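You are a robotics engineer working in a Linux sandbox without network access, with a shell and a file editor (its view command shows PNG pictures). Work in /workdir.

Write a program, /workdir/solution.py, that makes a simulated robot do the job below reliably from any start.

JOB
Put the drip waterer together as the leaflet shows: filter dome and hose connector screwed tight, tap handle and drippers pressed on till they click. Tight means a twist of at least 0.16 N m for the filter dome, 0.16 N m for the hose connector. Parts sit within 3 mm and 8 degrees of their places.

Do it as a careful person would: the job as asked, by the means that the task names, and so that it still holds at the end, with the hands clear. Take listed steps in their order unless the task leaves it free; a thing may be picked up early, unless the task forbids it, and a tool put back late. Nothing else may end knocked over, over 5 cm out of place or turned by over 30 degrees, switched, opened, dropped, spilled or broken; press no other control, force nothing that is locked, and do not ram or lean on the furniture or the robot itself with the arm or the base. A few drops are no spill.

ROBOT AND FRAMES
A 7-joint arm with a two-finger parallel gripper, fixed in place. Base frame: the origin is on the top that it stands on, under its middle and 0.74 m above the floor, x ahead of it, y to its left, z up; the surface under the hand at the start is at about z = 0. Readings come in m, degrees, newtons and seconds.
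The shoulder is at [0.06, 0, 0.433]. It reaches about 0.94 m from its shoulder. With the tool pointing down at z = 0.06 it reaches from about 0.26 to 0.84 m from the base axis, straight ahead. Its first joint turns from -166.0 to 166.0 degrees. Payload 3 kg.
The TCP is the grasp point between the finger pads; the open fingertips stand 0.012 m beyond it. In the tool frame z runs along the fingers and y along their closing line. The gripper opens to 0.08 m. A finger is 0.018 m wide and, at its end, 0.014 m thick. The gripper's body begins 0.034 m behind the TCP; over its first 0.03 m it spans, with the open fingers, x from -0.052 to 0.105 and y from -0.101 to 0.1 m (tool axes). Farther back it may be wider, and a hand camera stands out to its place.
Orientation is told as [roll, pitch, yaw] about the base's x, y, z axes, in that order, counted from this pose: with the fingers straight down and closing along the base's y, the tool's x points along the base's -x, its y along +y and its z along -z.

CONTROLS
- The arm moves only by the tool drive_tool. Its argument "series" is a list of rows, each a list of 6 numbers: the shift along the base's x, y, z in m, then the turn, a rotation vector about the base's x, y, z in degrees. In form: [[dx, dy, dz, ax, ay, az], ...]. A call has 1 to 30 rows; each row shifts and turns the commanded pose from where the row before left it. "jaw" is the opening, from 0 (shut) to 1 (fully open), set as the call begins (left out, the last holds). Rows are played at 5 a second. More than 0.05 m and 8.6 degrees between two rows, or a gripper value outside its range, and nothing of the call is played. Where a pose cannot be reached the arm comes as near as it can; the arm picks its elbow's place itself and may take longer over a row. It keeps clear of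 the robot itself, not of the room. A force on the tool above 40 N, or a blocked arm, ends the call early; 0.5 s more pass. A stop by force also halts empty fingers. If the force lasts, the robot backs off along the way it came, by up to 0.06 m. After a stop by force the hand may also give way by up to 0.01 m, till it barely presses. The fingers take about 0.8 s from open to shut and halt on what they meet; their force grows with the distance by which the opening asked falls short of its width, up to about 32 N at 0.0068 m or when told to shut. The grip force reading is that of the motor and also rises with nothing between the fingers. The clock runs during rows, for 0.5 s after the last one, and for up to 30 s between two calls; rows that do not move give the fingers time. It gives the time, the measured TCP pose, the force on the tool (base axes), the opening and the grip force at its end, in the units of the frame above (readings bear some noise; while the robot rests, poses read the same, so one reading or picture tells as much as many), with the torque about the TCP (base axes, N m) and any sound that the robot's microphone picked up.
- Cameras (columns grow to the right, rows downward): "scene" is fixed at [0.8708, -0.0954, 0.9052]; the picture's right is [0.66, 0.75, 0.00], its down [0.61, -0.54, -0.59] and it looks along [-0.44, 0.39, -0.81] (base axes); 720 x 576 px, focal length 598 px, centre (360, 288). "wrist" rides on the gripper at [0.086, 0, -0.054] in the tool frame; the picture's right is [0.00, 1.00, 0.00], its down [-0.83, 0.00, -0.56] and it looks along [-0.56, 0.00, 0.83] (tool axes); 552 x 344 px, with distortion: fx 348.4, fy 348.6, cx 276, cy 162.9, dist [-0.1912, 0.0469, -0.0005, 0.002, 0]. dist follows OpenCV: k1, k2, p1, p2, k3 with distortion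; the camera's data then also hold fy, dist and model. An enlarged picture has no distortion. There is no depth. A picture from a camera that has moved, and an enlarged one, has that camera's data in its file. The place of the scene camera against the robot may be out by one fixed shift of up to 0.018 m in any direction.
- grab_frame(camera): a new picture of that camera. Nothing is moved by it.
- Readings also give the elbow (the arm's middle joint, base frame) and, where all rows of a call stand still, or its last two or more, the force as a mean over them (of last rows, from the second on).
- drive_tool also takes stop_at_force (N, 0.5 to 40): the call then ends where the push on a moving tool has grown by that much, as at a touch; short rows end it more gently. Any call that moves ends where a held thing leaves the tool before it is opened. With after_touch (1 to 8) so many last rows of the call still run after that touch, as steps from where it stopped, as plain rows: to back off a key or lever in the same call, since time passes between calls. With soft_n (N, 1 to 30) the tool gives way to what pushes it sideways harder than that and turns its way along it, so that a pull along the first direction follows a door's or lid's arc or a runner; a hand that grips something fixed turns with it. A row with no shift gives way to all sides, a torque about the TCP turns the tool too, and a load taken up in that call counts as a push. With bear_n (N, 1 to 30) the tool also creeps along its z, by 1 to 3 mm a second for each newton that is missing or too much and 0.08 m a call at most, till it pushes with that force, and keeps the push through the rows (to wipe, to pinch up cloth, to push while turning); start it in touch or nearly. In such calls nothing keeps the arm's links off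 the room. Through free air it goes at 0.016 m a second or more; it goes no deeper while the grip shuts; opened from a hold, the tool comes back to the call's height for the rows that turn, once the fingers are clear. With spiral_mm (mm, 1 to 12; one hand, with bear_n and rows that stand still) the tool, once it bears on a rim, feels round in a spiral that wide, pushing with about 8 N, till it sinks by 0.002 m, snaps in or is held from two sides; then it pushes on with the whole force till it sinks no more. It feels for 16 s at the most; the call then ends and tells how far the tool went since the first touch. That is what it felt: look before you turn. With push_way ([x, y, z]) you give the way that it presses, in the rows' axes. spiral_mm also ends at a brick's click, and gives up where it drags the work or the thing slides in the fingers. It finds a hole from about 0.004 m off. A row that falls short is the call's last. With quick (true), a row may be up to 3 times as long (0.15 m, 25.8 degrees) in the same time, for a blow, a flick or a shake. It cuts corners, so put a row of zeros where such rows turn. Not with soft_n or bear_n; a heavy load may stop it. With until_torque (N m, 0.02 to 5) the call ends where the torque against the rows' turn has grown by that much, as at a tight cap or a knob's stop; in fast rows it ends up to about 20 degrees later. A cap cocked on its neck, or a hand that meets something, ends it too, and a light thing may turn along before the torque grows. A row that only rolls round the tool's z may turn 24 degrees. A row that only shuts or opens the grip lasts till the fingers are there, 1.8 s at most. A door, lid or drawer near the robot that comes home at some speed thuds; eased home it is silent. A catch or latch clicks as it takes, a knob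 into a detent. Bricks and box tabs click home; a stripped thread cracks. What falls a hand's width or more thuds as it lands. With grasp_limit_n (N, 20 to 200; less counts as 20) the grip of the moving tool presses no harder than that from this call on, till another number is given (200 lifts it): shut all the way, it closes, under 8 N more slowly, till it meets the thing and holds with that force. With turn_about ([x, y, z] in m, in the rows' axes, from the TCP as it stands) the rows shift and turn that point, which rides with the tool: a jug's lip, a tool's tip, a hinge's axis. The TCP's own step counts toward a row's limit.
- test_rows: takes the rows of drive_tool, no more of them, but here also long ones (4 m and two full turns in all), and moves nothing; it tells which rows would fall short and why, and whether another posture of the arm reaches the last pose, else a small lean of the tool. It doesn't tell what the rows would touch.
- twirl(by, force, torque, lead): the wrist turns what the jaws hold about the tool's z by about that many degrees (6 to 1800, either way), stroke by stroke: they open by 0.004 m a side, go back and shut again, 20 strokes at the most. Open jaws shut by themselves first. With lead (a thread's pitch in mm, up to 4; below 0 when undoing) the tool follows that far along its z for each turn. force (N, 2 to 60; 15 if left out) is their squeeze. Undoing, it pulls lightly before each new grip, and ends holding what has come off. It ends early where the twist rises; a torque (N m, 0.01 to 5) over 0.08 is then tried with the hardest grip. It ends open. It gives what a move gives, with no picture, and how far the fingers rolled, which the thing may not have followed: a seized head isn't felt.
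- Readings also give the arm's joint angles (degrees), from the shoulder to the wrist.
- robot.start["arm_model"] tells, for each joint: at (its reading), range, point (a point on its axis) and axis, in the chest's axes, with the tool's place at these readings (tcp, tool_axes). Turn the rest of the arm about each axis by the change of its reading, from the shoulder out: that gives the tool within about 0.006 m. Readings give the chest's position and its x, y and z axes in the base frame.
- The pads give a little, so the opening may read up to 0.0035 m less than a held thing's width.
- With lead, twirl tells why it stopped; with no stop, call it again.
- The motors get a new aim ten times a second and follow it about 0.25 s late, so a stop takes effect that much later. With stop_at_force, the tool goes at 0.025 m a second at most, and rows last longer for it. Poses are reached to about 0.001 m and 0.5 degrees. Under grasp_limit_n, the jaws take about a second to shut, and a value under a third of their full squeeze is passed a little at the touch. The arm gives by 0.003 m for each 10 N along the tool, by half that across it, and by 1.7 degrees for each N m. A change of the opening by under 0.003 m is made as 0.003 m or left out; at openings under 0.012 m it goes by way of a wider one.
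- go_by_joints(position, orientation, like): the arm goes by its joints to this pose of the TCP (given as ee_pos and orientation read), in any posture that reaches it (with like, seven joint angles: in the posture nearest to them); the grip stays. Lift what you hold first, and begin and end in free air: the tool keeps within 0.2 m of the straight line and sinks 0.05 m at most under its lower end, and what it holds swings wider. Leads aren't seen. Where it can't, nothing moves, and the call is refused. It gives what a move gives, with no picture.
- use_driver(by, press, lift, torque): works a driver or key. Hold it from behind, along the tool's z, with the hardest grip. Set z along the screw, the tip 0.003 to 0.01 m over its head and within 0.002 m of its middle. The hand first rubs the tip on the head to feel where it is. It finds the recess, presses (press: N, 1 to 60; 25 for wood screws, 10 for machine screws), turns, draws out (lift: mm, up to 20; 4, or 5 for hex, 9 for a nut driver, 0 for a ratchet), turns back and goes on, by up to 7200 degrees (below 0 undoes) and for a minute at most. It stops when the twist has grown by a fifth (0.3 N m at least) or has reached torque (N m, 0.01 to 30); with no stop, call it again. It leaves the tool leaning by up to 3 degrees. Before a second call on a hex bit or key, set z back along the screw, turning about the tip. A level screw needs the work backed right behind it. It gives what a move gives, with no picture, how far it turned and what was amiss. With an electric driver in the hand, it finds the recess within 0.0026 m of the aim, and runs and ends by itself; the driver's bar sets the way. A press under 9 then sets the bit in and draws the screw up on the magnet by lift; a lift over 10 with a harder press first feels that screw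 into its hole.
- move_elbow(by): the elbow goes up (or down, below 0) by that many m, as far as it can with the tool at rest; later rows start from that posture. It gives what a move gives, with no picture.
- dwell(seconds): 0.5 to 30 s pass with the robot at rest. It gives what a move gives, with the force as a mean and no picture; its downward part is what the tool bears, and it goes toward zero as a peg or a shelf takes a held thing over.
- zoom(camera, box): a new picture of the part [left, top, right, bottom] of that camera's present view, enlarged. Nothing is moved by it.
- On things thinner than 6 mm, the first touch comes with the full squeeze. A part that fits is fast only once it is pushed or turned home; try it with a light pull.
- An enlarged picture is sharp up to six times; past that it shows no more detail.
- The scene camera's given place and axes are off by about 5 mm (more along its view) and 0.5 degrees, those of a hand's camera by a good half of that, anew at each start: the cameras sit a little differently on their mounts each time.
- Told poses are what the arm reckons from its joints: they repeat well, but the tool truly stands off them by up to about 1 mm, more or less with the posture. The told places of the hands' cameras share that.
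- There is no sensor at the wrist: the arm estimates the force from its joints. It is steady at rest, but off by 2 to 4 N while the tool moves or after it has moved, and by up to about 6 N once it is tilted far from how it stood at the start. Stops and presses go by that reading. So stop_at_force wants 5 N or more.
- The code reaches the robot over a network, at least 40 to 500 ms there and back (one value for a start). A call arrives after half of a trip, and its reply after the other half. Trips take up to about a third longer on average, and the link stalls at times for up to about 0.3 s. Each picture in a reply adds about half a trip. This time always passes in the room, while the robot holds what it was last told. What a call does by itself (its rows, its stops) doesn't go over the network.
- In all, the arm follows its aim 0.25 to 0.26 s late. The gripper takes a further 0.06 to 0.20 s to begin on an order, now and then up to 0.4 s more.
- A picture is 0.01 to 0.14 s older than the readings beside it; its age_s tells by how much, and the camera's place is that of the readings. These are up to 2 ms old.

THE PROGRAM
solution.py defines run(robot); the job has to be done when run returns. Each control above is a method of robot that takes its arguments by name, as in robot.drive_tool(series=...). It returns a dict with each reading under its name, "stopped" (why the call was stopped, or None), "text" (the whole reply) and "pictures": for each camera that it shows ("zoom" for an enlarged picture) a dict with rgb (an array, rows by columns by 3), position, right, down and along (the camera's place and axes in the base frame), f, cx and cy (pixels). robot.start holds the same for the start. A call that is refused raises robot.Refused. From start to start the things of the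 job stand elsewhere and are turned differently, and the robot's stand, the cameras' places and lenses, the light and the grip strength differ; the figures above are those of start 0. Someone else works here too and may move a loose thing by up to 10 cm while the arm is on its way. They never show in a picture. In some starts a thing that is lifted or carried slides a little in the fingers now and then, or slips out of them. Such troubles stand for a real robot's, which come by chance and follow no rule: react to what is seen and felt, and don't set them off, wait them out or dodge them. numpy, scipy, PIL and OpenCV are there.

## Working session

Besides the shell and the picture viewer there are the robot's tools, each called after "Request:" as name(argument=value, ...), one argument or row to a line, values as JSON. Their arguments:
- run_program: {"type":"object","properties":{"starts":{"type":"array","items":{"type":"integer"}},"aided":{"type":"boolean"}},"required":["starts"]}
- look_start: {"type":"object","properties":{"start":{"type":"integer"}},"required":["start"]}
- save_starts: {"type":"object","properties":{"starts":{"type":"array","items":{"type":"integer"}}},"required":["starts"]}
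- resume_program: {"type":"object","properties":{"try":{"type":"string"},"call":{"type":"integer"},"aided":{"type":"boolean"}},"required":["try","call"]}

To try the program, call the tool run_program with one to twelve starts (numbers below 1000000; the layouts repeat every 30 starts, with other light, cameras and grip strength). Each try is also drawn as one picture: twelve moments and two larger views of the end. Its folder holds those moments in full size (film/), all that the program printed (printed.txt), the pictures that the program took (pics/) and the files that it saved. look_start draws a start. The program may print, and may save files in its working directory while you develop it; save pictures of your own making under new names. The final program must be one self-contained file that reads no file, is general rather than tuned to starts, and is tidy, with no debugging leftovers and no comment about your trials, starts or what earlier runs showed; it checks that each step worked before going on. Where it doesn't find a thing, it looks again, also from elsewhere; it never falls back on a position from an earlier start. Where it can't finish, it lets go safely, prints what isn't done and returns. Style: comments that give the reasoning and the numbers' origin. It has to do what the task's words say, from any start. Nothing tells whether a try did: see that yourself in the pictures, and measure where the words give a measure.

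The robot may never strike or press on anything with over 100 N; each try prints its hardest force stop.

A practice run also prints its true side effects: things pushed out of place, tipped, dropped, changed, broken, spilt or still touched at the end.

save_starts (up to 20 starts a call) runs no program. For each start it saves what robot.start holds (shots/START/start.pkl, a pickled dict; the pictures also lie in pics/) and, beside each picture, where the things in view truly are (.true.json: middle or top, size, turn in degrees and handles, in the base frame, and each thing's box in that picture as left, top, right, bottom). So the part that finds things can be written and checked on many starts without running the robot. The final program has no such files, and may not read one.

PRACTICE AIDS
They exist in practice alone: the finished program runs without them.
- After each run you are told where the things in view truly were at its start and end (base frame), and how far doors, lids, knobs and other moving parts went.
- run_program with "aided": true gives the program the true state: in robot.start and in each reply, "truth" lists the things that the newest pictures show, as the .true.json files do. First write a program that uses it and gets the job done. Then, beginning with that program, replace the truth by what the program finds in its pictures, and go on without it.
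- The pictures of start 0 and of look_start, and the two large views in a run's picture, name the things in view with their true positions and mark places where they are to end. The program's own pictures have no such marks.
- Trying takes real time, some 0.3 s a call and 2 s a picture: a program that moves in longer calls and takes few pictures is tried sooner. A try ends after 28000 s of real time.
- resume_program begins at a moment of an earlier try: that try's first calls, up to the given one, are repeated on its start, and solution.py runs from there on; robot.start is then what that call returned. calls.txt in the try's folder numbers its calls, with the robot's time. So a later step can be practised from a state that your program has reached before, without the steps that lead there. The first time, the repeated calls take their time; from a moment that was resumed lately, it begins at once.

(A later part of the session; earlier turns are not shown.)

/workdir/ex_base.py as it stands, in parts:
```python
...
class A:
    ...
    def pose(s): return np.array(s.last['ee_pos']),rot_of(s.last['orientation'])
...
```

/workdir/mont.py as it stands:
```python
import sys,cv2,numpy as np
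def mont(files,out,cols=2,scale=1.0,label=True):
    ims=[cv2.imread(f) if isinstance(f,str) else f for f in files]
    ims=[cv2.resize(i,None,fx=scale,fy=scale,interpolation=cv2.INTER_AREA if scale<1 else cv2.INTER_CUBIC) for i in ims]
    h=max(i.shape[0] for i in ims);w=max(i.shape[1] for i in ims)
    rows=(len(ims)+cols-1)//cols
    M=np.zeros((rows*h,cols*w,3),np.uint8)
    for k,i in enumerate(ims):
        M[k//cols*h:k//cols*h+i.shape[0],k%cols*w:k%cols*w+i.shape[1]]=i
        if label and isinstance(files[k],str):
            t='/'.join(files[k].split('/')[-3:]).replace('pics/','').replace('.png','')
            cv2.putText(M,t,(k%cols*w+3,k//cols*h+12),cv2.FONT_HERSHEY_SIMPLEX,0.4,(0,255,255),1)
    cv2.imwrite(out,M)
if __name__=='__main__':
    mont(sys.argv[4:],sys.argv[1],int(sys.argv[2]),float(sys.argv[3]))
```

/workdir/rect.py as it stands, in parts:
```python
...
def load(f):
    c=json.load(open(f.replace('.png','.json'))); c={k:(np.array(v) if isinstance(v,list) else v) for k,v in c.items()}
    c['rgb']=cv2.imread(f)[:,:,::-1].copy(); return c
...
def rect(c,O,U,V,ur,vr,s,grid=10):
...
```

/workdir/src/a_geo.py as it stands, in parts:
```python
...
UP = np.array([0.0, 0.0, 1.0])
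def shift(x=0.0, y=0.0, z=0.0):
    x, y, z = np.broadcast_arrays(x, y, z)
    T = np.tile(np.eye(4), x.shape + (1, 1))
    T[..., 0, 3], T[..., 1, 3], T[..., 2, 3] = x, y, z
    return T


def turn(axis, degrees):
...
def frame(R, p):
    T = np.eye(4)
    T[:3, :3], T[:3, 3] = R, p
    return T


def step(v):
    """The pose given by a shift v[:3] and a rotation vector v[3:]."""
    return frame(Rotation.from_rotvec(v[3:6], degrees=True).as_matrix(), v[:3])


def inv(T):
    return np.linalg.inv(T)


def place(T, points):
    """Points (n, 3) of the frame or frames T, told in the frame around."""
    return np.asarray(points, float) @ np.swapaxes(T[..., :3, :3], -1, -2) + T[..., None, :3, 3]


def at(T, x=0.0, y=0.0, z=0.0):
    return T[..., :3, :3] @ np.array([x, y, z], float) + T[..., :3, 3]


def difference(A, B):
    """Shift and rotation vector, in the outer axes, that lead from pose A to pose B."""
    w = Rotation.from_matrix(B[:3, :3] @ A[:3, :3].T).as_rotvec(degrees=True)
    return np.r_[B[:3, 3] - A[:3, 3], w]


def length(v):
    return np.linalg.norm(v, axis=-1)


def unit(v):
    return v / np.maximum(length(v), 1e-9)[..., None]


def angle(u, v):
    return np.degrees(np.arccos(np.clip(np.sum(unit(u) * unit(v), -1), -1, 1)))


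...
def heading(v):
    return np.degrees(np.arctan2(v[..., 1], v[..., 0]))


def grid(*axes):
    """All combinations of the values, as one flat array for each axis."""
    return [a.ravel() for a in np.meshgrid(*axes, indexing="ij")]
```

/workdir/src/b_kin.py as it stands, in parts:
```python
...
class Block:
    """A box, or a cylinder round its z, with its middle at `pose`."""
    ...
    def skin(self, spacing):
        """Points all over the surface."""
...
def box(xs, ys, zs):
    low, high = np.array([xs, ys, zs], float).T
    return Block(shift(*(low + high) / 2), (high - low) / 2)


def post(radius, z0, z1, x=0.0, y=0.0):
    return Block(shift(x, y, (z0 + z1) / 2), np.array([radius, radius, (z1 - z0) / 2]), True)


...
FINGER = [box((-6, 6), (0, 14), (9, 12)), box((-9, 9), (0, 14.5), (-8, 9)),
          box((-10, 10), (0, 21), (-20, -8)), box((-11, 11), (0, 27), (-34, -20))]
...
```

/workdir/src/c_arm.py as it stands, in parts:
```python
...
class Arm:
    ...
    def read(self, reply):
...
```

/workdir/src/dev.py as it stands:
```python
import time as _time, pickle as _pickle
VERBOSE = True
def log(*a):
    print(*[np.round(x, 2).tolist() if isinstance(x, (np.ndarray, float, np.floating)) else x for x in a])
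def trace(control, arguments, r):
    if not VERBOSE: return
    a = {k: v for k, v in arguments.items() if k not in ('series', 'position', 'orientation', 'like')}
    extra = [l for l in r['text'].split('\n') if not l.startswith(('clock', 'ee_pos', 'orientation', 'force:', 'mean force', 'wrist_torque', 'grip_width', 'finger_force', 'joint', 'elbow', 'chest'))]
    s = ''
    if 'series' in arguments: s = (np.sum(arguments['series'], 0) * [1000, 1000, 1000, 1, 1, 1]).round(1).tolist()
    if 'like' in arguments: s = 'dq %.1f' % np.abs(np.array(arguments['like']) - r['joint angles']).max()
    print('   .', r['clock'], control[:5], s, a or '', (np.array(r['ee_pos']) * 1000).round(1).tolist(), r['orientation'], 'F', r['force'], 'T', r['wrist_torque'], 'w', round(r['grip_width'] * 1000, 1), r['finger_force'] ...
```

View /workdir/v/a.png

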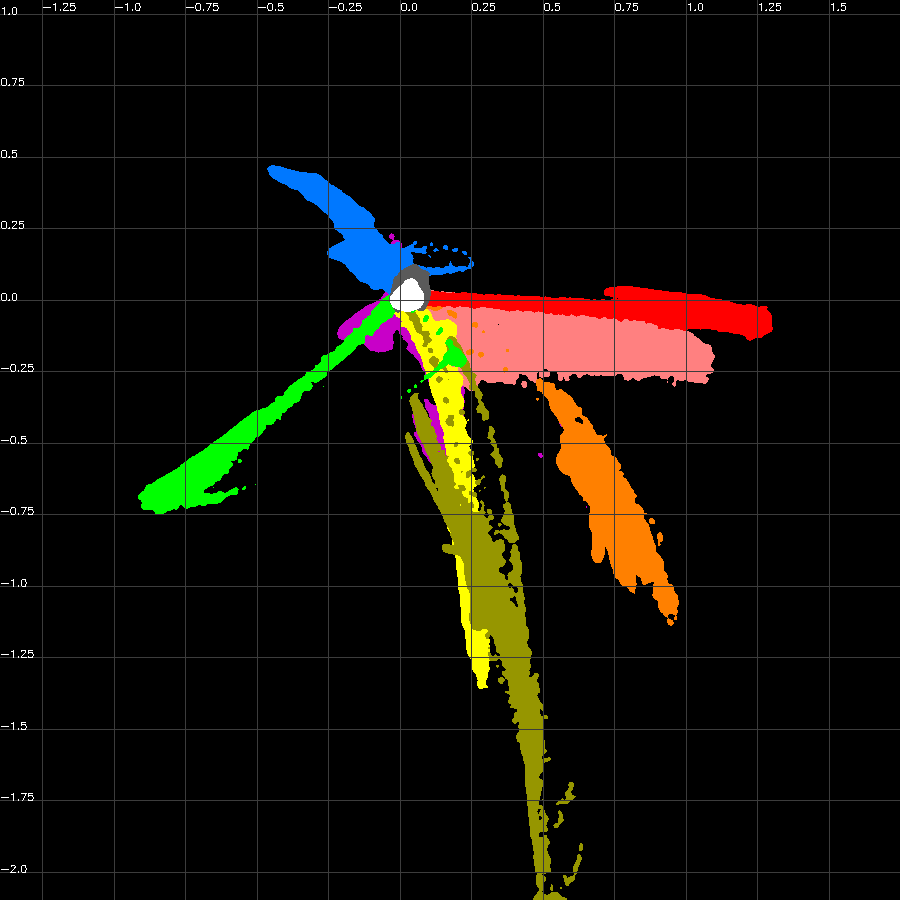

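```bash
cd /workdir; cat > src/e_see.py <<'E'
# ---------------------------------------------------------------------------
# Pictures, colours, and fitting a known shape to its outline.
# ---------------------------------------------------------------------------

def ramp(value, none, full):
    return np.clip((value - none) / (full - none), 0, 1)


# How well a pixel suits a colour, from 0 to 1. The picture is balanced so that the mat is a
# neutral grey of brightness v = 1; a = log(red / green) and b = log(blue / green). The limits lie
# midway between the things' measured colours: wood (0.25, -0.35), brass (0.3, -1.2), the handle
# (0.7, -0.7), red (1.1, -0.1), green (-0.8, -0.7), the dome (-0.2, 0.25), the base plate (-0.2, -0.1).
COLOURS = {
    "red": lambda a, b, v: np.minimum(ramp(a, 0.35, 0.7), ramp(b + 0.42 * a, -0.06, 0.06)),
    "orange": lambda a, b, v: np.minimum(ramp(a + 0.22 * b, 0.2, 0.4), ramp(b + 0.42 * a, 0.06, -0.06)),
    "yellow": lambda a, b, v: np.minimum(ramp(-b - a, 0.15, 0.5), ramp(a, -0.25, -0.05)),
    "green": lambda a, b, v: np.minimum(ramp(-a, 0.25, 0.55), ramp(-b, 0.2, 0.45)),
    "blue": lambda a, b, v: ramp(b - 0.6 * a, 0.06, 0.2),
    "black": lambda a, b, v: np.minimum(ramp(v, 0.8, 0.5), ramp(b + 0.3 * a, -0.02, 0.05)) * (np.abs(b - a) < 0.25),
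    "white": lambda a, b, v: np.minimum(ramp(v, 1.05, 1.45), ramp(np.hypot(a - 0.02, b - 0.02), 0.17, 0.1)),
    "plate": lambda a, b, v: np.minimum(ramp(-a, 0.05, 0.15), ramp(v, 0.95, 0.8)) * (b < 0.03) * (a > -0.45),
    "dark": lambda a, b, v: ramp(v, 1.4, 0.7),
}


class Picture:
    """An undistorted picture. `told` is its camera's pose as told, `pose` as we believe it."""

    def __init__(self, raw, correction=np.eye(4), mat=None, opening=None):
        self.told = frame(np.c_[raw["right"], raw["down"], raw["along"]], 1000 * np.array(raw["position"]))
        self.pose = self.told @ correction
        self.f, self.centre = raw["f"], np.array([raw["cx"], raw["cy"]]) - 0.5
        self.raw = cv2.GaussianBlur(np.asarray(raw["rgb"], np.float32), (0, 0), 0.9)
        self.size = self.raw.shape[:2]
        self.opening = opening
        self.balance(np.median(self.raw, (0, 1)).mean() * np.ones(3) if mat is None else mat)

    def balance(self, mat):
        self.rgb = self.raw / np.float32(mat)
        logs = np.log(self.rgb + 0.065)       # the offset calms the grain in dark pixels
        self.tones = logs[..., 0] - logs[..., 1], logs[..., 2] - logs[..., 1], self.rgb.mean(-1)
        self.maps = {}

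    def colour(self, name):
        if name not in self.maps:
            self.maps[name] = COLOURS[name](*self.tones).astype(np.float32)
        return self.maps[name]

    def lens(self, points):
        """Pixels of points that are told in the camera's axes."""
        return self.f * points[..., :2] / np.maximum(points[..., 2:], 1.0) + self.centre

    def pixels(self, points):
        return self.lens(place(inv(self.pose), points))

    def scale(self, point):
        """Pixels for each millimetre at the point."""
        return self.f / max(1.0, at(inv(self.pose), *point)[2])

    def on_level(self, pixel, z):
        ray = self.pose[:3, :3] @ np.r_[(np.asarray(pixel) - self.centre) / self.f, 1.0]
        return self.pose[:3, 3] + ray * (z - self.pose[2, 3]) / min(ray[2], -1e-3)

    def inside(self, pixels, border=0):
        return ((pixels >= border) & (pixels <= np.array(self.size[::-1]) - 1 - border)).all(-1)

    def sample(self, image, pixels):
        return map_coordinates(image, [pixels[..., 1], pixels[..., 0]], order=1, mode="nearest")

    def paint(self, pieces, view):
        """The mask of convex pieces whose frame stands at `view` in the camera's axes."""
        mask = np.zeros(self.size, np.uint8)
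        for piece in pieces:
            points = place(view, piece)
            if (points[:, 2] > 5).sum() >= 3:
                corners = np.clip(self.lens(points[points[:, 2] > 5]), -8000, 8000)
                cv2.fillConvexPoly(mask, cv2.convexHull(np.rint(16 * corners).astype(np.int32)), 1, shift=4)
        return mask


def lathe(*profile, sides=32):
    """The convex solid that the (radius, height) pairs sweep round z."""
    a = np.arange(sides) * 2 * np.pi / sides
    return np.vstack([np.c_[r * np.cos(a), r * np.sin(a), np.full(sides, float(z))] for r, z in profile])


def brick(half_x, half_y, z0, z1, edge=0.0):
    """A box round z whose edges are rounded with the radius `edge`."""
    signs = np.stack(grid([-1, 1], [-1, 1], [-1, 1]), -1)
    ways = unit(np.stack(grid([0, 1], [0, 1], [0, 1]), -1)[1:].astype(float))
    corner = np.array([half_x, half_y, (z1 - z0) / 2]) - edge + edge * ways
    return np.unique((signs[:, None] * corner).reshape(-1, 3), axis=0) + [0, 0, (z0 + z1) / 2]


def grown(mask, pixels):
    return cv2.dilate(mask, np.ones((2 * int(pixels) + 1,) * 2, np.uint8))


@dataclass
class Sight:
    """A shape in a picture. view(x) is its pose in the camera's axes, given the unknowns x."""
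    picture: Picture
    pieces: list
    colour: str
    view: object
    hidden: np.ndarray = None
    support: float = 0.0        # the share of the outline that lay on an edge in the last fit
    count: int = 0

    def outline(self, x):
        """Points of the shape on its visible outline, and the outward normals in the picture."""
        picture, view = self.picture, self.view(x)
        points, normals = [], []
        for piece in self.pieces:
            pixels = picture.lens(place(view, piece))
            hull = cv2.convexHull(pixels.astype(np.float32), returnPoints=False)[:, 0]
            sides = pixels[np.roll(hull, -1)] - pixels[hull]
            ends = np.cumsum(length(sides))
            marks = np.linspace(0, ends[-1], int(np.clip(ends[-1] / 4, 8, 200)), endpoint=False)
            i = np.searchsorted(ends, marks, side="right")
            share = 1 - (ends[i] - marks) / length(sides)[i]
            points.append(piece[hull[i]] + share[:, None] * (piece[np.roll(hull, -1)[i]] - piece[hull[i]]))
            normals.append(unit(sides[i, ::-1] * [1, -1]))
        points, normals = np.vstack(points), np.vstack(normals)
        pixels = picture.lens(place(view, points))
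        keep = picture.inside(pixels, 4) & (picture.sample(picture.paint(self.pieces, view), pixels + 2 * normals) == 0)
        if self.hidden is not None:
            keep &= picture.sample(self.hidden, pixels) == 0
        return points[keep], normals[keep]

    def edges(self, x, reach):
        """For points on the outline, where the edge of the colour lies within `reach` mm of each."""
        picture, view = self.picture, self.view(x)
        points, normals = self.outline(x)
        seen = place(view, points)
        mm = np.median(seen[:, 2]) / picture.f if len(points) else 1.0
        n = int(np.clip(reach / mm, 2, 60))
        offsets = np.arange(-n - 4, n + 5)
        lines = picture.lens(seen)[:, None] + offsets[:, None] * normals[:, None]
        colour = picture.sample(picture.colour(self.colour), lines)
        rgb = np.stack([picture.sample(picture.rgb[..., k], lines) for k in range(3)], -1)
        # The colour tells which edge it is; the steepest change of the picture tells just where.
        fall = (colour[:, :-8] + colour[:, 2:-6] - colour[:, 6:-2] - colour[:, 8:]) / 2
        slope = length(rgb[:, 2:] - rgb[:, :-2])
        merit = (np.maximum(fall, 0) + 0.04 * colour[:, 1:-7]) * np.sqrt(slope[:, 3:-3])
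        merit *= np.exp(-0.5 * (offsets[4:-4] / (n + 1)) ** 2)
        peak = (slope[:, 3:-3] >= slope[:, 2:-4]) & (slope[:, 3:-3] >= slope[:, 4:-2])
        row, k = np.arange(len(points)), np.argmax(merit * peak, 1)
        before, top, after = (slope[row, k + j] for j in (2, 3, 4))
        found = k - n + 0.5 * (after - before) / np.maximum(2 * top - before - after, 1e-6)
        weight = ramp((merit * peak)[row, k], 0.005, 0.1) * ramp(top, 0.02, 0.06)
        return points, normals, picture.lens(seen) + np.clip(found, -n - 1, n + 1)[:, None] * normals, weight, mm


def fit(sights, spread, reach, x=None):
    """The unknowns that lay the shapes' outlines on the pictures' edges.

    `spread` is how far from zero each unknown is expected to be, and `reach` how far off
    (in mm) the outlines may be at first. Returns the unknowns and their remaining spread.
    """
    spread = np.asarray(spread, float)
    x = np.zeros(len(spread)) if x is None else x.copy()
    for far in np.r_[np.geomspace(reach, 0.7, 5), 0.7]:
        found = [sight.edges(x, far) for sight in sights]

        def misses(x):
            return [np.sum((s.picture.lens(place(s.view(x), points)) - edge) * normals, -1) * mm
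                    for s, (points, normals, edge, _, mm) in zip(sights, found)]

        # Neighbouring points share their errors, so an outline counts as 40 points of 0.15 mm at most.
        trust = np.concatenate([w * min(1.0, 40 / max(len(w), 1)) / max(0.15, 0.5 * mm) ** 2 for *_, w, mm in found])
        soft = np.concatenate([np.full(len(w), max(far / 3, 0.8 * mm)) for *_, w, mm in found])
        r = np.concatenate(misses(x))
        J = np.stack([(np.concatenate(misses(x + 0.01 * e)) - r) / 0.01 for e in np.eye(len(x))], -1)
        dx = np.zeros(len(x))
        for _ in range(4):
            w = trust / (1 + ((r + J @ dx) / soft) ** 2) ** 2
            H = J.T @ (w[:, None] * J) + np.diag(spread ** -2)
            dx = -np.linalg.solve(H, J.T @ (w * r) + x / spread ** 2)
        x = x + dx
    for sight, miss, (*_, w, mm) in zip(sights, misses(x), found):
        sight.count = len(w)
        sight.support = float(np.mean((np.abs(miss) < max(0.45, mm)) * np.minimum(1, 3 * w))) if len(w) else 0.0
    return x, np.sqrt(np.diag(np.linalg.inv(H)))


E
cat > cal_shape.py <<'E'
import pickle,sys
exec(open('src/a_geo.py').read()+open('src/dev.py').read()+open('src/b_kin.py').read()+open('src/e_see.py').read())
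from mont import mont
D=[pickle.load(open(f'runs/007_start{s}/data.pkl','rb')) for s in range(11)]
def matcol(d):
    o=[]
    for k in ('survey-270','survey0','survey270'):
        p=Picture(d[k]); x,y=grid(np.linspace(-380,380,40),[-140,-110,-80,80,110,140]); u=p.pixels(place(d['M'],np.c_[x,y,0*x+8])); u=u[p.inside(u)&(u[:,1]<240)]
        o.append(np.stack([p.sample(p.raw[...,c],u) for c in range(3)],-1))
    return np.median(np.vstack(o),0)
def draw(sights,x,up=1):
    im=cv2.resize(np.clip(sights[0].picture.raw,0,255).astype(np.uint8)[:,:,::-1],None,fx=up,fy=up,interpolation=cv2.INTER_CUBIC)
    for s in sights:
        pts,n=s.outline(x)
        for u in s.picture.lens(place(s.view(x),pts)): cv2.circle(im,tuple(np.rint((u+.5)*up-.5).astype(int)),1 if up>1 else 0,(255,0,255),-1)
    return im
def shapefit(make,p0,sights_x,iters=4):
    pass
E
python3 - <<'E'
exec(open('cal_shape.py').read())
import rect
ims=[]
c=rect.load('runs/006_start0/pics/014_zoom.png'); a=np.radians(42);e=np.radians(-19);ax=np.array([np.cos(a)*np.cos(e),np.sin(a)*np.cos(e),np.sin(e)]);sd=np.array([-np.sin(a),np.cos(a),0])
ims.append(rect.rect(c,[.255,.229,.021],sd,ax,(-25,25),(-30,30),10,5))
c=rect.load('runs/006_start0/pics/028_zoom.png'); a=np.radians(43)
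ims.append(rect.rect(c,[.69,.203,.02],[np.cos(a),np.sin(a),0],[np.sin(a),-np.cos(a),0],(-30,30),(-30,30),10,5))
d=D[0];c=d['filter dome'];v=c['position']-[.079,.389,.038];v[2]=0;v=unit(v)
ims.append(rect.rect(c,[.079,.389,.008],[-v[1],v[0],0],[0,0,-1],(-35,35),(-95,25),5,10))
mont(ims,'v/a.png',3)
E
```

```text
(no output)
```

View /workdir/v/a.png

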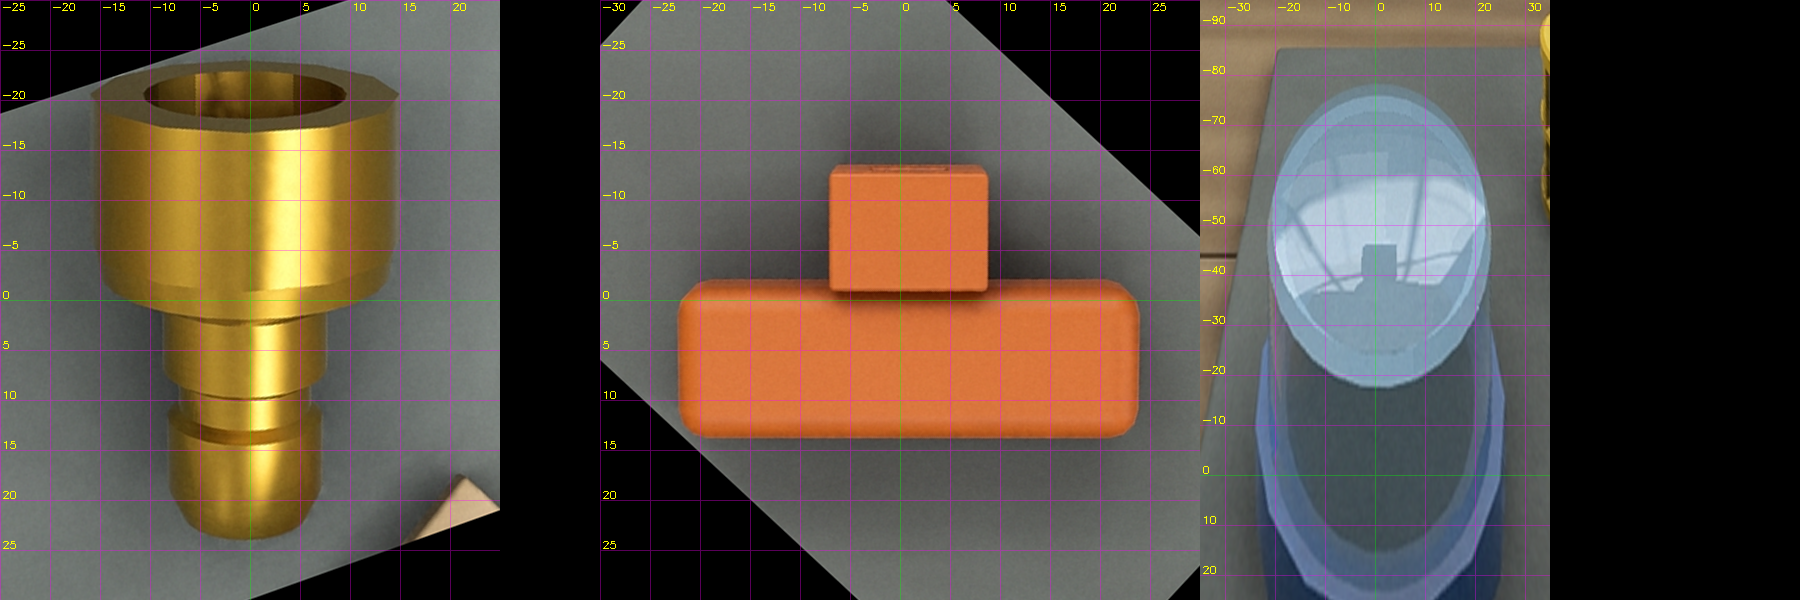

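```bash
cd /workdir; cat > cal_man.py <<'E'
exec(open('cal_shape.py').read())
P0=dict(zb=48,xi=-141,ri=10,zi=60,zci=58.5,rti=8.5,xt=-85,rh=10.6,zh=53,s=3.5,zs=63,xf=-16,rb=12.5,zf=69,x1=50,pitch=35,rs=3,zt=54,zst=58,rst=1.9)
def make(p):
    b=[place(shift(p['xi']),lathe((p['ri'],p['zb']),(p['ri'],p['zci']),(p['rti'],p['zi']))),place(shift(p['xt'])@turn('z',30),lathe((p['rh'],p['zb']),(p['rh'],p['zh']),sides=6)),place(shift(p['xt']),brick(p['s'],p['s'],p['zh'],p['zs']))]
    b+=[place(shift(p['x1']+k*p['pitch']),lathe((p['rs'],p['zb']),(p['rs'],p['zt']),(p['rst'],p['zst']),sides=16)) for k in range(4)]
    return b,[place(shift(p['xf']),lathe((p['rb'],p['zf'])))]
CAM=frame(np.array([[0,1,0],[-.8278,0,-.5611],[-.5611,0,.8278]]).T,[86,0,-54])
def fingers(p):
    return grown(p.paint([f.skin(100)*[1,s,1]+[0,40*s,0] for f in FINGER for s in(1,-1)],inv(CAM)),12)
def sdf(pix,e):
    h=cv2.convexHull(pix.astype(np.float32),returnPoints=False)[:,0];a=pix[h];n=unit((np.roll(a,-1,0)-a)[:,::-1]*[1,-1])
    return np.max(e@n.T-np.sum(a*n,1),1)
p=dict(P0);X={}
PIC={s:[Picture(d[f'cal{i}'],mat=matcol(d)) for i in range(6)] for s,d in enumerate(D)}
for it in range(4):
    brass,bore=make(p);obs=[]
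    for s,d in enumerate(D):
        S=[]
        for i,pic in enumerate(PIC[s]):
            v=lambda x,pic=pic,i=i,d=d:inv(pic.told@step(x[:6]))@shift(*x[10+3*i:13+3*i])@d['M']@shift(*x[6:9])@turn('z',x[9])
            h=fingers(pic);S+=[Sight(pic,brass,'yellow',v,h),Sight(pic,bore,'dark',v,h)]
        x,sd=fit(S,[3,3,3,.35,.35,.35,.6,.6,.4,.3]+[.4]*18,7 if it==0 else 2,X.get(s));X[s]=x
        if it==3: log(s,x[:6],x[6:10],np.abs(x[10:]).max(),sd[:6],[round(q.support,2) for q in S if q.count>20])
        if s==1: mont([draw(S[2*i:2*i+2],x) for i in range(6)],'v/a.png',3)
        for k,q in enumerate(S):
            pts,n,e,w,mm=q.edges(x,1.5);obs.append((k%2,q.picture,q.view(x),e[w>.5],mm))
    keys=list(p)
    def res(v):
        m=make(dict(zip(keys,v)));o=[]
        for k,pic,V,e,mm in obs:
            if len(e): o.append(np.min([sdf(pic.lens(place(V,c)),e) for c in m[k]],0)*mm)
        return np.concatenate(o)
    r=least_squares(res,[p[k] for k in keys],loss='cauchy',f_scale=.3,diff_step=1e-4,max_nfev=8);p=dict(zip(keys,r.x))
    print({k:round(float(v),2) for k,v in p.items()},np.median(np.abs(r.fun)))
pickle.dump(X,open('cal.pkl','wb'))
E
time python3 cal_man.py
```

```text
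{'zb': 48.55, 'xi': -141.03, 'ri': 10.13, 'zi': 57.74, 'zci': 58.33, 'rti': 8.7, 'xt': -84.17, 'rh': 10.58, 'zh': 54.62, 's': 3.35, 'zs': 65.91, 'xf': -16.01, 'rb': 12.49, 'zf': 68.98, 'x1': 49.92, 'pitch': 35.05, 'rs': 2.97, 'zt': 55.58, 'zst': 59.49, 'rst': 1.5} 0.08161662215973232
{'zb': 48.74, 'xi': -141.06, 'ri': 10.14, 'zi': 56.15, 'zci': 58.29, 'rti': 7.7, 'xt': -83.98, 'rh': 10.7, 'zh': 54.63, 's': 3.3, 'zs': 66.08, 'xf': -16.02, 'rb': 12.47, 'zf': 68.94, 'x1': 49.93, 'pitch': 35.05, 'rs': 2.94, 'zt': 56.28, 'zst': 59.32, 'rst': 1.89} 0.06666163056856926
{'zb': 48.91, 'xi': -141.09, 'ri': 10.15, 'zi': 55.1, 'zci': 58.38, 'rti': 3.5, 'xt': -83.93, 'rh': 10.79, 'zh': 54.52, 's': 3.24, 'zs': 66.17, 'xf': -16.02, 'rb': 12.46, 'zf': 68.91, 'x1': 49.94, 'pitch': 35.05, 'rs': 2.92, 'zt': 56.67, 'zst': 59.82, 'rst': 1.81} 0.05920041480969058
0 [-0.6, -0.18, -6.79, 0.14, 0.11, 0.12] [-2.58, 0.27, -0.1, 0.0] 0.45 [0.39, 0.36, 0.39, 0.06, 0.08, 0.09] [0.85, 1.0, 0.97, 1.0, 0.7, 1.0, 0.96, 1.0, 0.85, 1.0]
1 [-1.45, 3.23, -0.5, 0.04, -0.56, -0.21] [-2.94, -0.12, 0.01, 0.15] 0.78 [0.37, 0.35, 0.4, 0.07, 0.07, 0.1] [0.84, 1.0, 0.98, 1.0, 0.89, 1.0, 0.99, 0.96, 0.75, 1.0]
2 [-0.14, -1.41, 3.2, 0.14, -0.14, -0.27] [-2.79, -0.04, 0.06, 0.03] 0.37 [0.37, 0.35, 0.38, 0.06, 0.08, 0.09] [0.84, 1.0, 0.96, 1.0, 0.66, 1.0, 0.98, 1.0, 0.77, 1.0]
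3 [-4.69, -1.52, -2.21, 0.08, -0.29, -0.27] [-2.47, -0.29, 0.02, 0.09] 0.51 [0.37, 0.35, 0.39, 0.06, 0.07, 0.09] [0.92, 1.0, 0.97, 1.0, 0.85, 1.0, 0.97, 1.0, 0.79, 1.0]
4 [-1.71, -1.41, 5.02, 0.33, -0.07, -0.29] [-3.08, -0.38, 0.09, -0.01] 0.49 [0.39, 0.36, 0.39, 0.06, 0.08, 0.09] [0.66, 1.0, 0.96, 1.0, 0.72, 1.0, 0.91, 1.0, 0.69, 1.0]
5 [1.55, 0.48, -4.14, 0.42, -0.15, -0.12] [-3.36, 0.3, -0.07, -0.04] 0.53 [0.38, 0.36, 0.38, 0.05, 0.08, 0.09] [0.85, 1.0, 0.97, 1.0, 0.69, 1.0, 0.97, 1.0, 0.83, 1.0]
6 [-1.05, 0.14, -0.21, 0.18, -0.49, -0.16] [-3.74, -0.03, -0.0, 0.05] 0.53 [0.38, 0.36, 0.39, 0.06, 0.08, 0.09] [0.78, 1.0, 0.98, 1.0, 0.72, 1.0, 0.97, 1.0, 0.82, 1.0]
7 [-0.19, -0.82, -0.94, 0.17, 0.03, -0.16] [-2.95, 0.7, 0.07, 0.02] 0.65 [0.37, 0.35, 0.39, 0.06, 0.08, 0.09] [0.84, 1.0, 0.98, 1.0, 0.69, 1.0, 0.97, 0.96, 0.8, 1.0]
8 [2.53, -0.13, -3.35, 0.42, -0.46, -0.49] [-2.32, -0.29, -0.05, -0.19] 0.52 [0.39, 0.36, 0.39, 0.06, 0.08, 0.09] [0.82, 1.0, 0.99, 1.0, 0.73, 1.0, 0.96, 1.0, 0.83, 1.0]
9 [-1.48, 0.71, -1.46, 0.39, -0.29, -0.49] [-3.57, -0.21, -0.02, 0.0] 0.55 [0.37, 0.35, 0.38, 0.06, 0.08, 0.09] [0.84, 1.0, 0.97, 1.0, 0.71, 1.0, 0.96, 1.0, 0.8, 1.0]
10 [-1.23, 0.45, -1.29, 0.38, -0.56, -0.01] [-3.42, 0.67, 0.13, 0.07] 0.55 [0.31, 0.33, 0.39, 0.06, 0.07, 0.1] [0.86, 1.0, 0.85, 0.92, 1.0, 1.0, 1.0, 0.77, 1.0]
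{'zb': 49.04, 'xi': -141.1, 'ri': 10.15, 'zi': 63.14, 'zci': 58.52, 'rti': -3.52, 'xt': -83.92, 'rh': 10.83, 'zh': 54.49, 's': 3.21, 'zs': 66.25, 'xf': -16.02, 'rb': 12.46, 'zf': 68.87, 'x1': 49.95, 'pitch': 35.04, 'rs': 2.91, 'zt': 56.98, 'zst': 60.01, 'rst': 1.85} 0.054724297516394904
real	0m20.532s
user	0m20.839s
sys	0m0.944s
```

View /workdir/v/a.png

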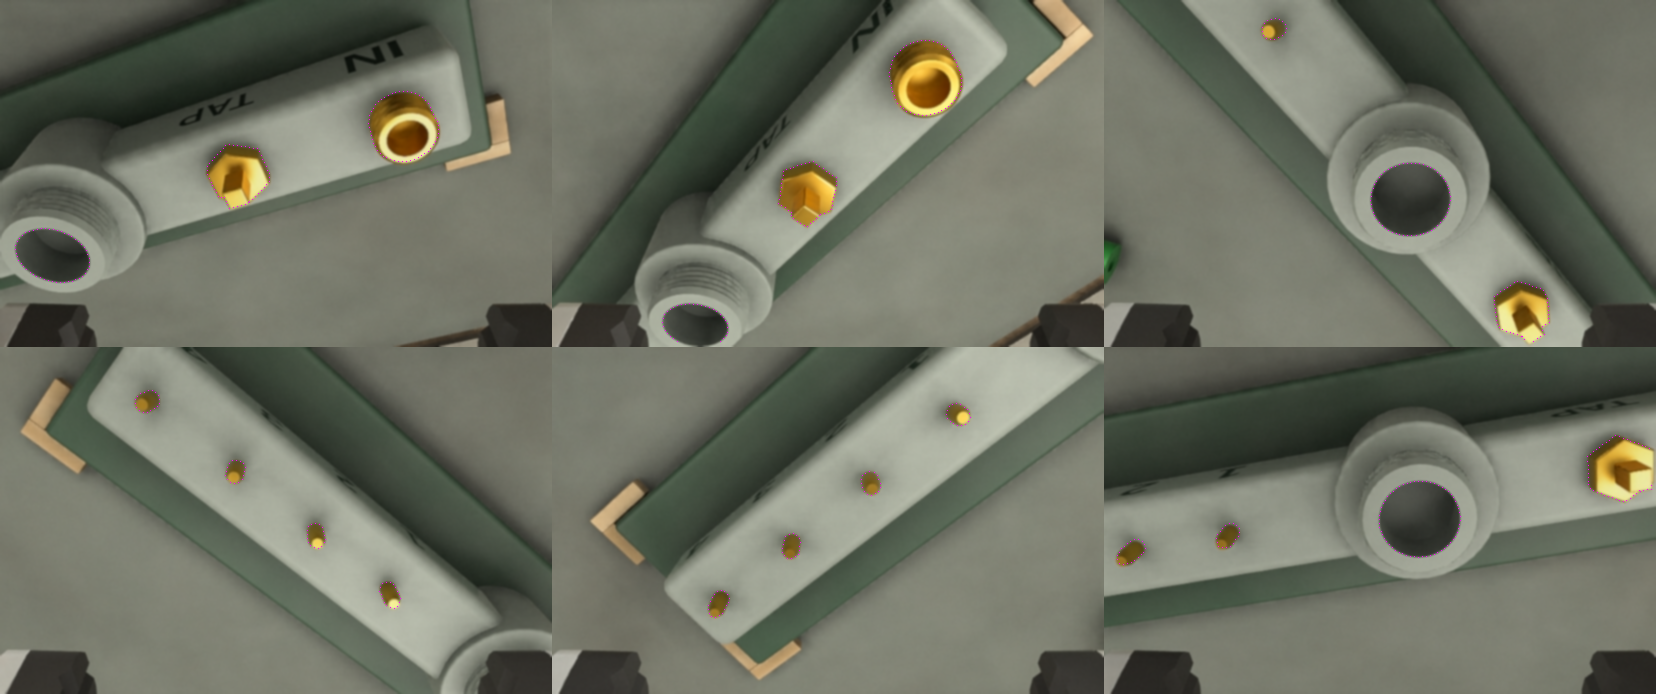

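```bash
cd /workdir; sed -i "s/^P0=.*/P0=dict(zb=50,xi=-145,ri=10,zci=59.5,xt=-88,rh=10.8,zh=55,s=3.3,zs=67,xf=-20,rb=12.5,zf=69,x1=46,pitch=35,rs=2.9,zt=57.5,zst=61,rst=1.85)/; s/(p\['rti'\],p\['zi'\])/(8.6,p['zci']+1.5)/; s/range(4):$/range(6):/; s/it==3/it==5/" cal_man.py; python3 cal_man.py | cut -c1-260 | tail -14
```

```text
{'zb': 49.89, 'xi': -144.99, 'ri': 10.04, 'zci': 59.61, 'xt': -87.97, 'rh': 10.87, 'zh': 55.1, 's': 3.19, 'zs': 66.88, 'xf': -20.03, 'rb': 12.48, 'zf': 69.06, 'x1': 46.0, 'pitch': 35.0, 'rs': 2.91, 'zt': 57.7, 'zst': 60.91, 'rst': 1.81} 0.03957515169720639
{'zb': 49.88, 'xi': -144.99, 'ri': 10.05, 'zci': 59.6, 'xt': -87.96, 'rh': 10.88, 'zh': 55.09, 's': 3.19, 'zs': 66.87, 'xf': -20.03, 'rb': 12.48, 'zf': 69.06, 'x1': 46.0, 'pitch': 35.0, 'rs': 2.91, 'zt': 57.7, 'zst': 60.9, 'rst': 1.81} 0.039444952220630575
0 [-0.44, -0.37, -7.06, -0.01, 0.28, 0.34] [0.56, 0.26, -0.1, -0.01] 0.31 [0.38, 0.35, 0.39, 0.05, 0.08, 0.09] [0.83, 1.0, 0.98, 1.0, 0.86, 1.0, 0.97, 1.0, 0.97, 1.0]
1 [-1.04, 3.32, -0.96, 0.01, -0.44, 0.01] [0.13, -0.14, 0.03, 0.07] 0.19 [0.35, 0.34, 0.4, 0.06, 0.06, 0.1] [0.93, 1.0, 0.98, 1.0, 0.86, 1.0, 0.99, 0.97, 0.88, 1.0]
2 [-0.32, -1.28, 2.9, 0.07, 0.13, -0.03] [0.46, -0.04, 0.06, 0.03] 0.18 [0.36, 0.34, 0.38, 0.05, 0.08, 0.09] [0.87, 1.0, 0.95, 1.0, 0.82, 1.0, 0.99, 1.0, 0.94, 1.0]
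3 [-4.54, -1.58, -2.53, -0.01, -0.12, -0.03] [0.69, -0.28, -0.02, 0.02] 0.42 [0.36, 0.34, 0.39, 0.06, 0.07, 0.09] [0.97, 1.0, 0.99, 1.0, 0.8, 1.0, 0.96, 0.99, 0.95, 1.0]
4 [-1.8, -1.44, 4.67, 0.21, 0.2, -0.02] [0.09, -0.39, 0.08, -0.03] 0.26 [0.38, 0.35, 0.38, 0.05, 0.08, 0.09] [0.64, 1.0, 0.96, 1.0, 0.89, 1.0, 0.92, 0.99, 0.91, 1.0]
5 [1.65, 0.34, -4.43, 0.26, 0.03, 0.08] [-0.16, 0.3, -0.07, -0.03] 0.21 [0.36, 0.34, 0.38, 0.05, 0.08, 0.09] [0.89, 1.0, 0.97, 1.0, 0.84, 1.0, 0.96, 1.0, 0.95, 1.0]
6 [-0.95, -0.01, -0.53, 0.03, -0.3, 0.07] [-0.58, -0.04, -0.01, 0.03] 0.21 [0.38, 0.35, 0.38, 0.05, 0.08, 0.09] [0.76, 1.0, 0.98, 1.0, 0.88, 1.0, 0.97, 1.0, 0.98, 1.0]
7 [-0.12, -0.89, -1.21, 0.06, 0.24, 0.07] [0.2, 0.66, 0.01, -0.01] 0.17 [0.36, 0.34, 0.39, 0.05, 0.08, 0.09] [0.88, 1.0, 0.97, 1.0, 0.85, 1.0, 0.97, 0.97, 0.97, 1.0]
8 [2.59, -0.18, -3.66, 0.3, -0.26, -0.27] [0.85, -0.31, -0.05, -0.2] 0.18 [0.38, 0.35, 0.39, 0.05, 0.08, 0.09] [0.79, 1.0, 0.99, 1.0, 0.87, 1.0, 0.96, 1.0, 0.98, 1.0]
9 [-1.55, 0.71, -1.77, 0.28, -0.06, -0.26] [-0.34, -0.22, -0.03, 0.0] 0.18 [0.36, 0.34, 0.38, 0.05, 0.08, 0.09] [0.85, 1.0, 0.97, 1.0, 0.85, 1.0, 0.97, 0.99, 0.98, 1.0]
10 [-1.3, -0.48, -1.38, -0.0, -0.44, 0.13] [0.19, 0.68, -0.02, 0.02] 0.21 [0.31, 0.32, 0.39, 0.06, 0.06, 0.1] [0.87, 1.0, 0.93, 0.98, 1.0, 1.0, 1.0, 0.84, 1.0]
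{'zb': 49.87, 'xi': -144.99, 'ri': 10.05, 'zci': 59.59, 'xt': -87.96, 'rh': 10.88, 'zh': 55.08, 's': 3.19, 'zs': 66.86, 'xf': -20.03, 'rb': 12.48, 'zf': 69.06, 'x1': 46.0, 'pitch': 35.0, 'rs': 2.91, 'zt': 57.69, 'zst': 60.89, 'rst': 1.81} 0.03942789226747631
```

```bash
cd /workdir
cat > src/f_things.py <<'E'
# ---------------------------------------------------------------------------
# The things of the job. Sizes were measured in close pictures of the hand's camera.
# The manifold's frame lies on the table under its middle: x runs from the inlet to the
# last outlet, and y points to the leaflet.
# ---------------------------------------------------------------------------

MAT_TOP, BODY_TOP = 8.0, 50.0
INLET_X, TAP_X, FILTER_X = -145.0, -88.0, -20.0
OUTLET_X = 46.0 + 35.0 * np.arange(4)
INLET = [lathe((10, 50), (10, 59.5), (8.6, 61)) + [INLET_X, 0, 0]]
TAP = [place(shift(TAP_X) @ turn("z", 30), lathe((10.9, 50), (10.9, 55), sides=6)),
       brick(3.2, 3.2, 55, 67) + [TAP_X, 0, 0]]
OUTLETS = [[lathe((2.9, 50), (2.9, 57.7), (1.8, 61), sides=16) + [x, 0, 0]] for x in OUTLET_X]
BORE = [lathe((12.5, 69)) + [FILTER_X, 0, 0]]
BRASS = INLET + TAP + sum(OUTLETS, [])

MAT = box((-400, 400), (-160, 170), (-50, MAT_TOP))
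TABLE = box((-2000, 2000), (-2000, 2000), (-200, 0))
BASE_PLATE = box((-180, 180), (-45, 45), (0, 18))
CORNER_STOPS = [box(sorted((160 * i, 188 * i)), sorted((26 * j, 53 * j)), (0, 18)) for i in (-1, 1) for j in (-1, 1)]
BODY = [box((-166, 166), (-17, 17), (0, BODY_TOP)), post(27.5, 0, 56, FILTER_X), post(19, 0, 69, FILTER_X)]
FITTINGS = [post(10, 0, 61, INLET_X), post(11, 0, 55, TAP_X), post(5, 0, 67, TAP_X)] + [post(3, 0, 61, x) for x in OUTLET_X]
RING_RAILS = [box((x - 3, x + 3), (22, 98), (0, 18)) for x in (-264, -236)]
# The leaflet leans back by 30 degrees from y = 180 to the window sill; the wall is behind it.
LEAFLET = [Block(shift(0, 180) @ turn("x", -30) @ shift(0, 40, 150), np.array([210.0, 40.0, 160.0])),
           box((-210, 210), (180, 380), (0, 4))]
WALL = [box((-2000, 2000), (330, 900), (245, 300)), box((-2000, 2000), (380, 900), (0, 2000))]


@dataclass
class Part:
    """A loose part. Its frame lies in the middle of the face that is down once it is mounted."""
    name: str
    colour: str
    pieces: list            # convex pieces that make up its outline
    blocks: list            # its bulk, for keeping clear of it
    rests: list             # turns about its x and y that it can come to rest in; the first is upright
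    holds: list             # (axis it is pinched along, height of the pinch, width, half the height of the faces)
    seat: tuple             # x and z of its frame on the manifold
    round: bool = True
    convex: bool = False    # see-through or latticed: only the hull of its colour is of use
    pose: np.ndarray = None
    mounted: bool = False
    false_leads: list = field(default_factory=list)

    def __post_init__(self):
        self.points = np.vstack(self.pieces)
        self.height = self.points[:, 2].max()
        self.radius = length(self.points[:, :2]).max()
        self.skin = np.vstack([block.skin(9) for block in self.blocks])

    def middle(self, T=None):
        return at(self.pose if T is None else T, z=self.height / 2)

    def resting(self, rest, yaw, x, y, level):
        """Its pose in that rest, with its middle over (x, y) and its lowest point at z = level."""
        T = turn("x", rest[0]) @ turn("y", rest[1]) @ shift(z=-self.height / 2)
        return shift(x, y, level - place(T, self.points)[:, 2].min()) @ turn("z", yaw) @ T

    def tilt(self, T=None):
        return angle((self.pose if T is None else T)[..., :3, 2], UP)


def make_parts():
    """The parts in the order of the leaflet's steps 2 to 7."""
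    sector = np.array([(r * np.cos(a), r * np.sin(a), z) for r in (19.5, 27) for a in (0, np.pi / 12) for z in (0, 5)])
    ring = [place(turn("z", a), sector) for a in range(0, 360, 15)]
    cartridge = [lathe((12, 0), (12, 47), (11, 48))]
    dome = [lathe((25.2, 0), (25.2, 16)), lathe((22.3, 16), (22.3, 57), (20.5, 59))]
    connector = [lathe((15.6, 0), (15.6, 17), (13, 20.5)), lathe((8.2, 20.5), (8.2, 28.5)),
                 lathe((6.6, 28.5), (6.6, 32.5)), lathe((6.6, 32), (7.8, 33), (7.8, 39), (5.8, 43))]
    handle = [brick(8, 8, 0, 12, 0.6), brick(24, 6, 12, 28, 3)]
    dripper = [lathe((9.4, 0), (9.4, 19.5), (3.3, 22)), lathe((3.3, 22), (2.6, 27.3), sides=12),
               lathe((2.6, 27.3), (3.3, 28), (1.8, 33), sides=12)]
    parts = [
        Part("sealing ring", "red", ring, [post(27, 0, 5)], [(0, 0)],
             [("y", 2.5, 54, 2.5)], (FILTER_X, 56), convex=True),
        Part("filter cartridge", "yellow", cartridge, [post(12, 0, 48)], [(0, 0), (90, 0), (180, 0)],
             [("y", 33, 24, 14), ("y", 15, 24, 14)], (FILTER_X, 56), convex=True),
        Part("filter dome", "blue", dome, [post(25.5, 0, 16), post(22.5, 16, 59)], [(0, 0), (94, 0), (180, 0)],
             [("y", 38, 44.6, 18)], (FILTER_X, 61), convex=True),
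        Part("hose connector", "yellow", connector, [post(16, 0, 20.5), post(8.2, 20.5, 43)], [(0, 0), (109, 0)],
             [("y", 9, 31, 8), ("y", 31, 16, 8)], (INLET_X, 50)),
        Part("tap handle", "orange", handle, [box((-8, 8), (-8, 8), (0, 12)), box((-24, 24), (-6, 6), (12, 28))],
             [(0, 0), (97, 0), (180, 0), (0, 37)], [("x", 20, 48, 6), ("y", 20, 12, 6)], (TAP_X, 55), round=False),
    ]
    for colour, x in zip(("red", "black", "green", "white"), OUTLET_X):
        parts.append(Part(f"{colour} dripper", colour, dripper, [post(9.5, 0, 21), post(3.3, 21, 33)],
                          [(0, 0), (89, 0)], [("y", 11, 18.8, 9), ("z", 16.5, 33, 1.5)], (x, BODY_TOP)))
    return parts


def corners(blocks):
    return [block.skin(15 if block.round else 1e4) for block in blocks]


def find_manifold(picture):
    """The manifold's pose to some millimetres, from its dark green plate and its two big brass fittings."""
    cell = 4.0
    steps = np.arange(-900, 900, cell)
    x, y = np.meshgrid(steps, steps)

    def from_above(colour, z):
        points = np.stack([x, y, np.full_like(x, z)], -1)
        pixels = picture.pixels(points)
        shown = picture.inside(pixels) & (place(inv(picture.pose), points)[..., 2] > 50)
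        return picture.sample(picture.colour(colour), pixels) * shown

    plate = from_above("plate", 18)
    brass = cv2.blur(from_above("yellow", 57), (5, 5)) - cv2.blur(from_above("yellow", 57), (15, 15))
    brass = np.clip(cv2.dilate(brass, np.ones((3, 3))), 0, 0.3) / 0.3
    u, v = np.meshgrid(*[cell * np.arange(-54, 55)] * 2)
    best = (0.0, None)
    for yaw in np.arange(0, 360, 2.0):
        c, s = np.cos(np.radians(yaw)), np.sin(np.radians(yaw))
        if yaw < 180 or True:
            along, across = np.abs(c * u + s * v), np.abs(c * v - s * u)
            within = (along < 180) & (across < 45)
            around = (along < 204) & (across < 69) & ~within
            match = cv2.filter2D(plate, -1, np.float32(within / within.sum() - around / around.sum()))
        for along in (INLET_X, TAP_X):
            move = np.float32([[1, 0, -along * c / cell], [0, 1, -along * s / cell]])
            match = match * (1 + 0.3 * cv2.warpAffine(brass, move, brass.shape))
        match *= x * -s + y * c > 100           # the leaflet and the wall are on the side away from the robot
        k = np.unravel_index(np.argmax(match), match.shape)
        if match[k] > best[0]:
            best = (match[k], shift(x[k], y[k]) @ turn("z", yaw))
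    log("manifold score", best[0])  # DEV
    return best[1] if best[0] > 0.12 else None


def blobs(picture, part, hidden):
    """Filled masks of the patches that have the part's colour."""
    mask = np.uint8((picture.colour(part.colour) > 0.5) & (hidden == 0))
    gap = int(np.clip(picture.f / 170, 1, 9)) if part.convex else 1
    closed = cv2.morphologyEx(mask, cv2.MORPH_CLOSE, cv2.getStructuringElement(cv2.MORPH_ELLIPSE, (2 * gap + 1,) * 2))
    if part.colour in ("black", "white", "blue"):       # drops shadow lines, edges of the mat and grain
        closed = cv2.morphologyEx(closed, cv2.MORPH_OPEN, np.ones((3, 3), np.uint8))
    outlines = cv2.findContours(closed, cv2.RETR_EXTERNAL, cv2.CHAIN_APPROX_SIMPLE)[0]
    for outline in sorted(outlines, key=cv2.contourArea, reverse=True)[:25]:
        if cv2.contourArea(outline) > 25:
            blob = np.zeros_like(mask)
            cv2.fillPoly(blob, [cv2.convexHull(outline) if part.convex else outline], 1)
            yield blob


def centroid(mask):
    m = cv2.moments(mask, True)
    return np.array([m["m10"], m["m01"]]) / max(m["m00"], 1), m["m00"]


def guesses(picture, part, blob, level):
    """Resting poses that explain the blob, as (overlap, pose), the best first. level(point) is the ground's z."""
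    middle, area = centroid(blob)
    spot = picture.on_level(middle, MAT_TOP + 12)
    typical = picture.scale(spot) ** 2 * part.radius * (2 * part.height if part.height > 10 else 3 * part.radius)
    if not 0.2 < area / typical < 2.0:
        return []
    pieces = [part.points] if part.convex else part.pieces
    ground, found = level(spot), []
    for rest in part.rests:
        plain = part.round and rest[0] % 180 == 0
        for yaw in [0] if plain else range(0, 180 if rest in ((0, 0), (180, 0)) else 360, 15):
            T = part.resting(rest, yaw, 0, 0, ground)
            z = part.middle(T)[2]
            T = shift(*picture.on_level(middle, z)[:2]) @ T
            mask = picture.paint(pieces, inv(picture.pose) @ T)
            off = middle - centroid(mask)[0]
            mask = np.roll(mask, np.rint(off[::-1]).astype(int), (0, 1))
            T = shift(*(picture.on_level(middle + off, z) - picture.on_level(middle, z))) @ T
            both = np.count_nonzero(mask & blob)
            found.append((both / (np.count_nonzero(mask) + area - both), T))
    return sorted(found, key=lambda guess: -guess[0])


def nudged(part, T, x):
    """The pose T shifted by x[:3] and turned by x[3:6] about the part's middle."""
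    middle = part.middle(T)
    return shift(*middle) @ step(x) @ shift(*-middle) @ T


E
cat > t_find.py <<'E'
exec(open('cal_shape.py').read()+open('src/f_things.py').read())
import time
X=pickle.load(open('cal.pkl','rb'))
if __name__=='__main__':
  for s in range(12):
    st=pickle.load(open(f'shots/{s}/start.pkl','rb')); t=time.time()
    M=find_manifold(Picture(st['pictures']['scene']))
    if s<11:
        d=D[s];log(s,difference(d['M'],M)[[0,1,5]],time.time()-t)
        M=find_manifold(Picture(d['survey0']));log('   wrist',difference(d['M'],M)[[0,1,5]])
    else: log(M[:2,3],heading(M[:2,0]))
E
python3 t_find.py | paste - - - -
```

```text
manifold score 0.6899999976158142	0 [-1124.0, 78.0, -16.0] 1.45	manifold score 0.7099999785423279	   wrist [0.0, -2.0, 0.0]
manifold score 0.6200000047683716	1 [-4.0, 10.0, -7.0] 1.42	manifold score 0.6100000143051147	   wrist [0.0, 6.0, 1.0]
manifold score 0.6200000047683716	2 [-2.0, -16.0, -0.0] 1.37	manifold score 0.6600000262260437	   wrist [-22.0, 0.0, -8.0]
manifold score 0.7400000095367432	3 [14.0, -12.0, -0.0] 1.38	manifold score 0.7599999904632568	   wrist [6.0, 4.0, -0.0]
manifold score 0.6899999976158142	4 [20.0, -14.0, 0.0] 1.35	manifold score 0.5199999809265137	   wrist [4.0, 2.0, 0.0]
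manifold score 0.800000011920929	5 [-6.0, 8.0, -0.0] 1.35	manifold score 0.6700000166893005	   wrist [2.0, -4.0, -0.0]
manifold score 0.5699999928474426	6 [-4.0, -10.0, 0.0] 1.42	manifold score 0.5899999737739563	   wrist [-4.0, -2.0, 0.0]
manifold score 0.8100000023841858	7 [13.0, 27.0, -5.0] 1.44	manifold score 0.6200000047683716	   wrist [-3.0, -1.0, 1.0]
manifold score 0.3499999940395355	8 [0.0, 2.0, 2.0] 1.4	manifold score 0.7099999785423279	   wrist [4.0, -2.0, 0.0]
manifold score 0.6800000071525574	9 [8.0, -22.0, 0.0] 1.39	manifold score 0.5400000214576721	   wrist [-4.0, -2.0, 0.0]
manifold score 0.5199999809265137	10 [-5.0, 7.0, 1.0] 1.34	manifold score 0.6800000071525574	   wrist [-1.0, 3.0, 1.0]
manifold score 0.75	[296.0, 348.0] -90.0		
```

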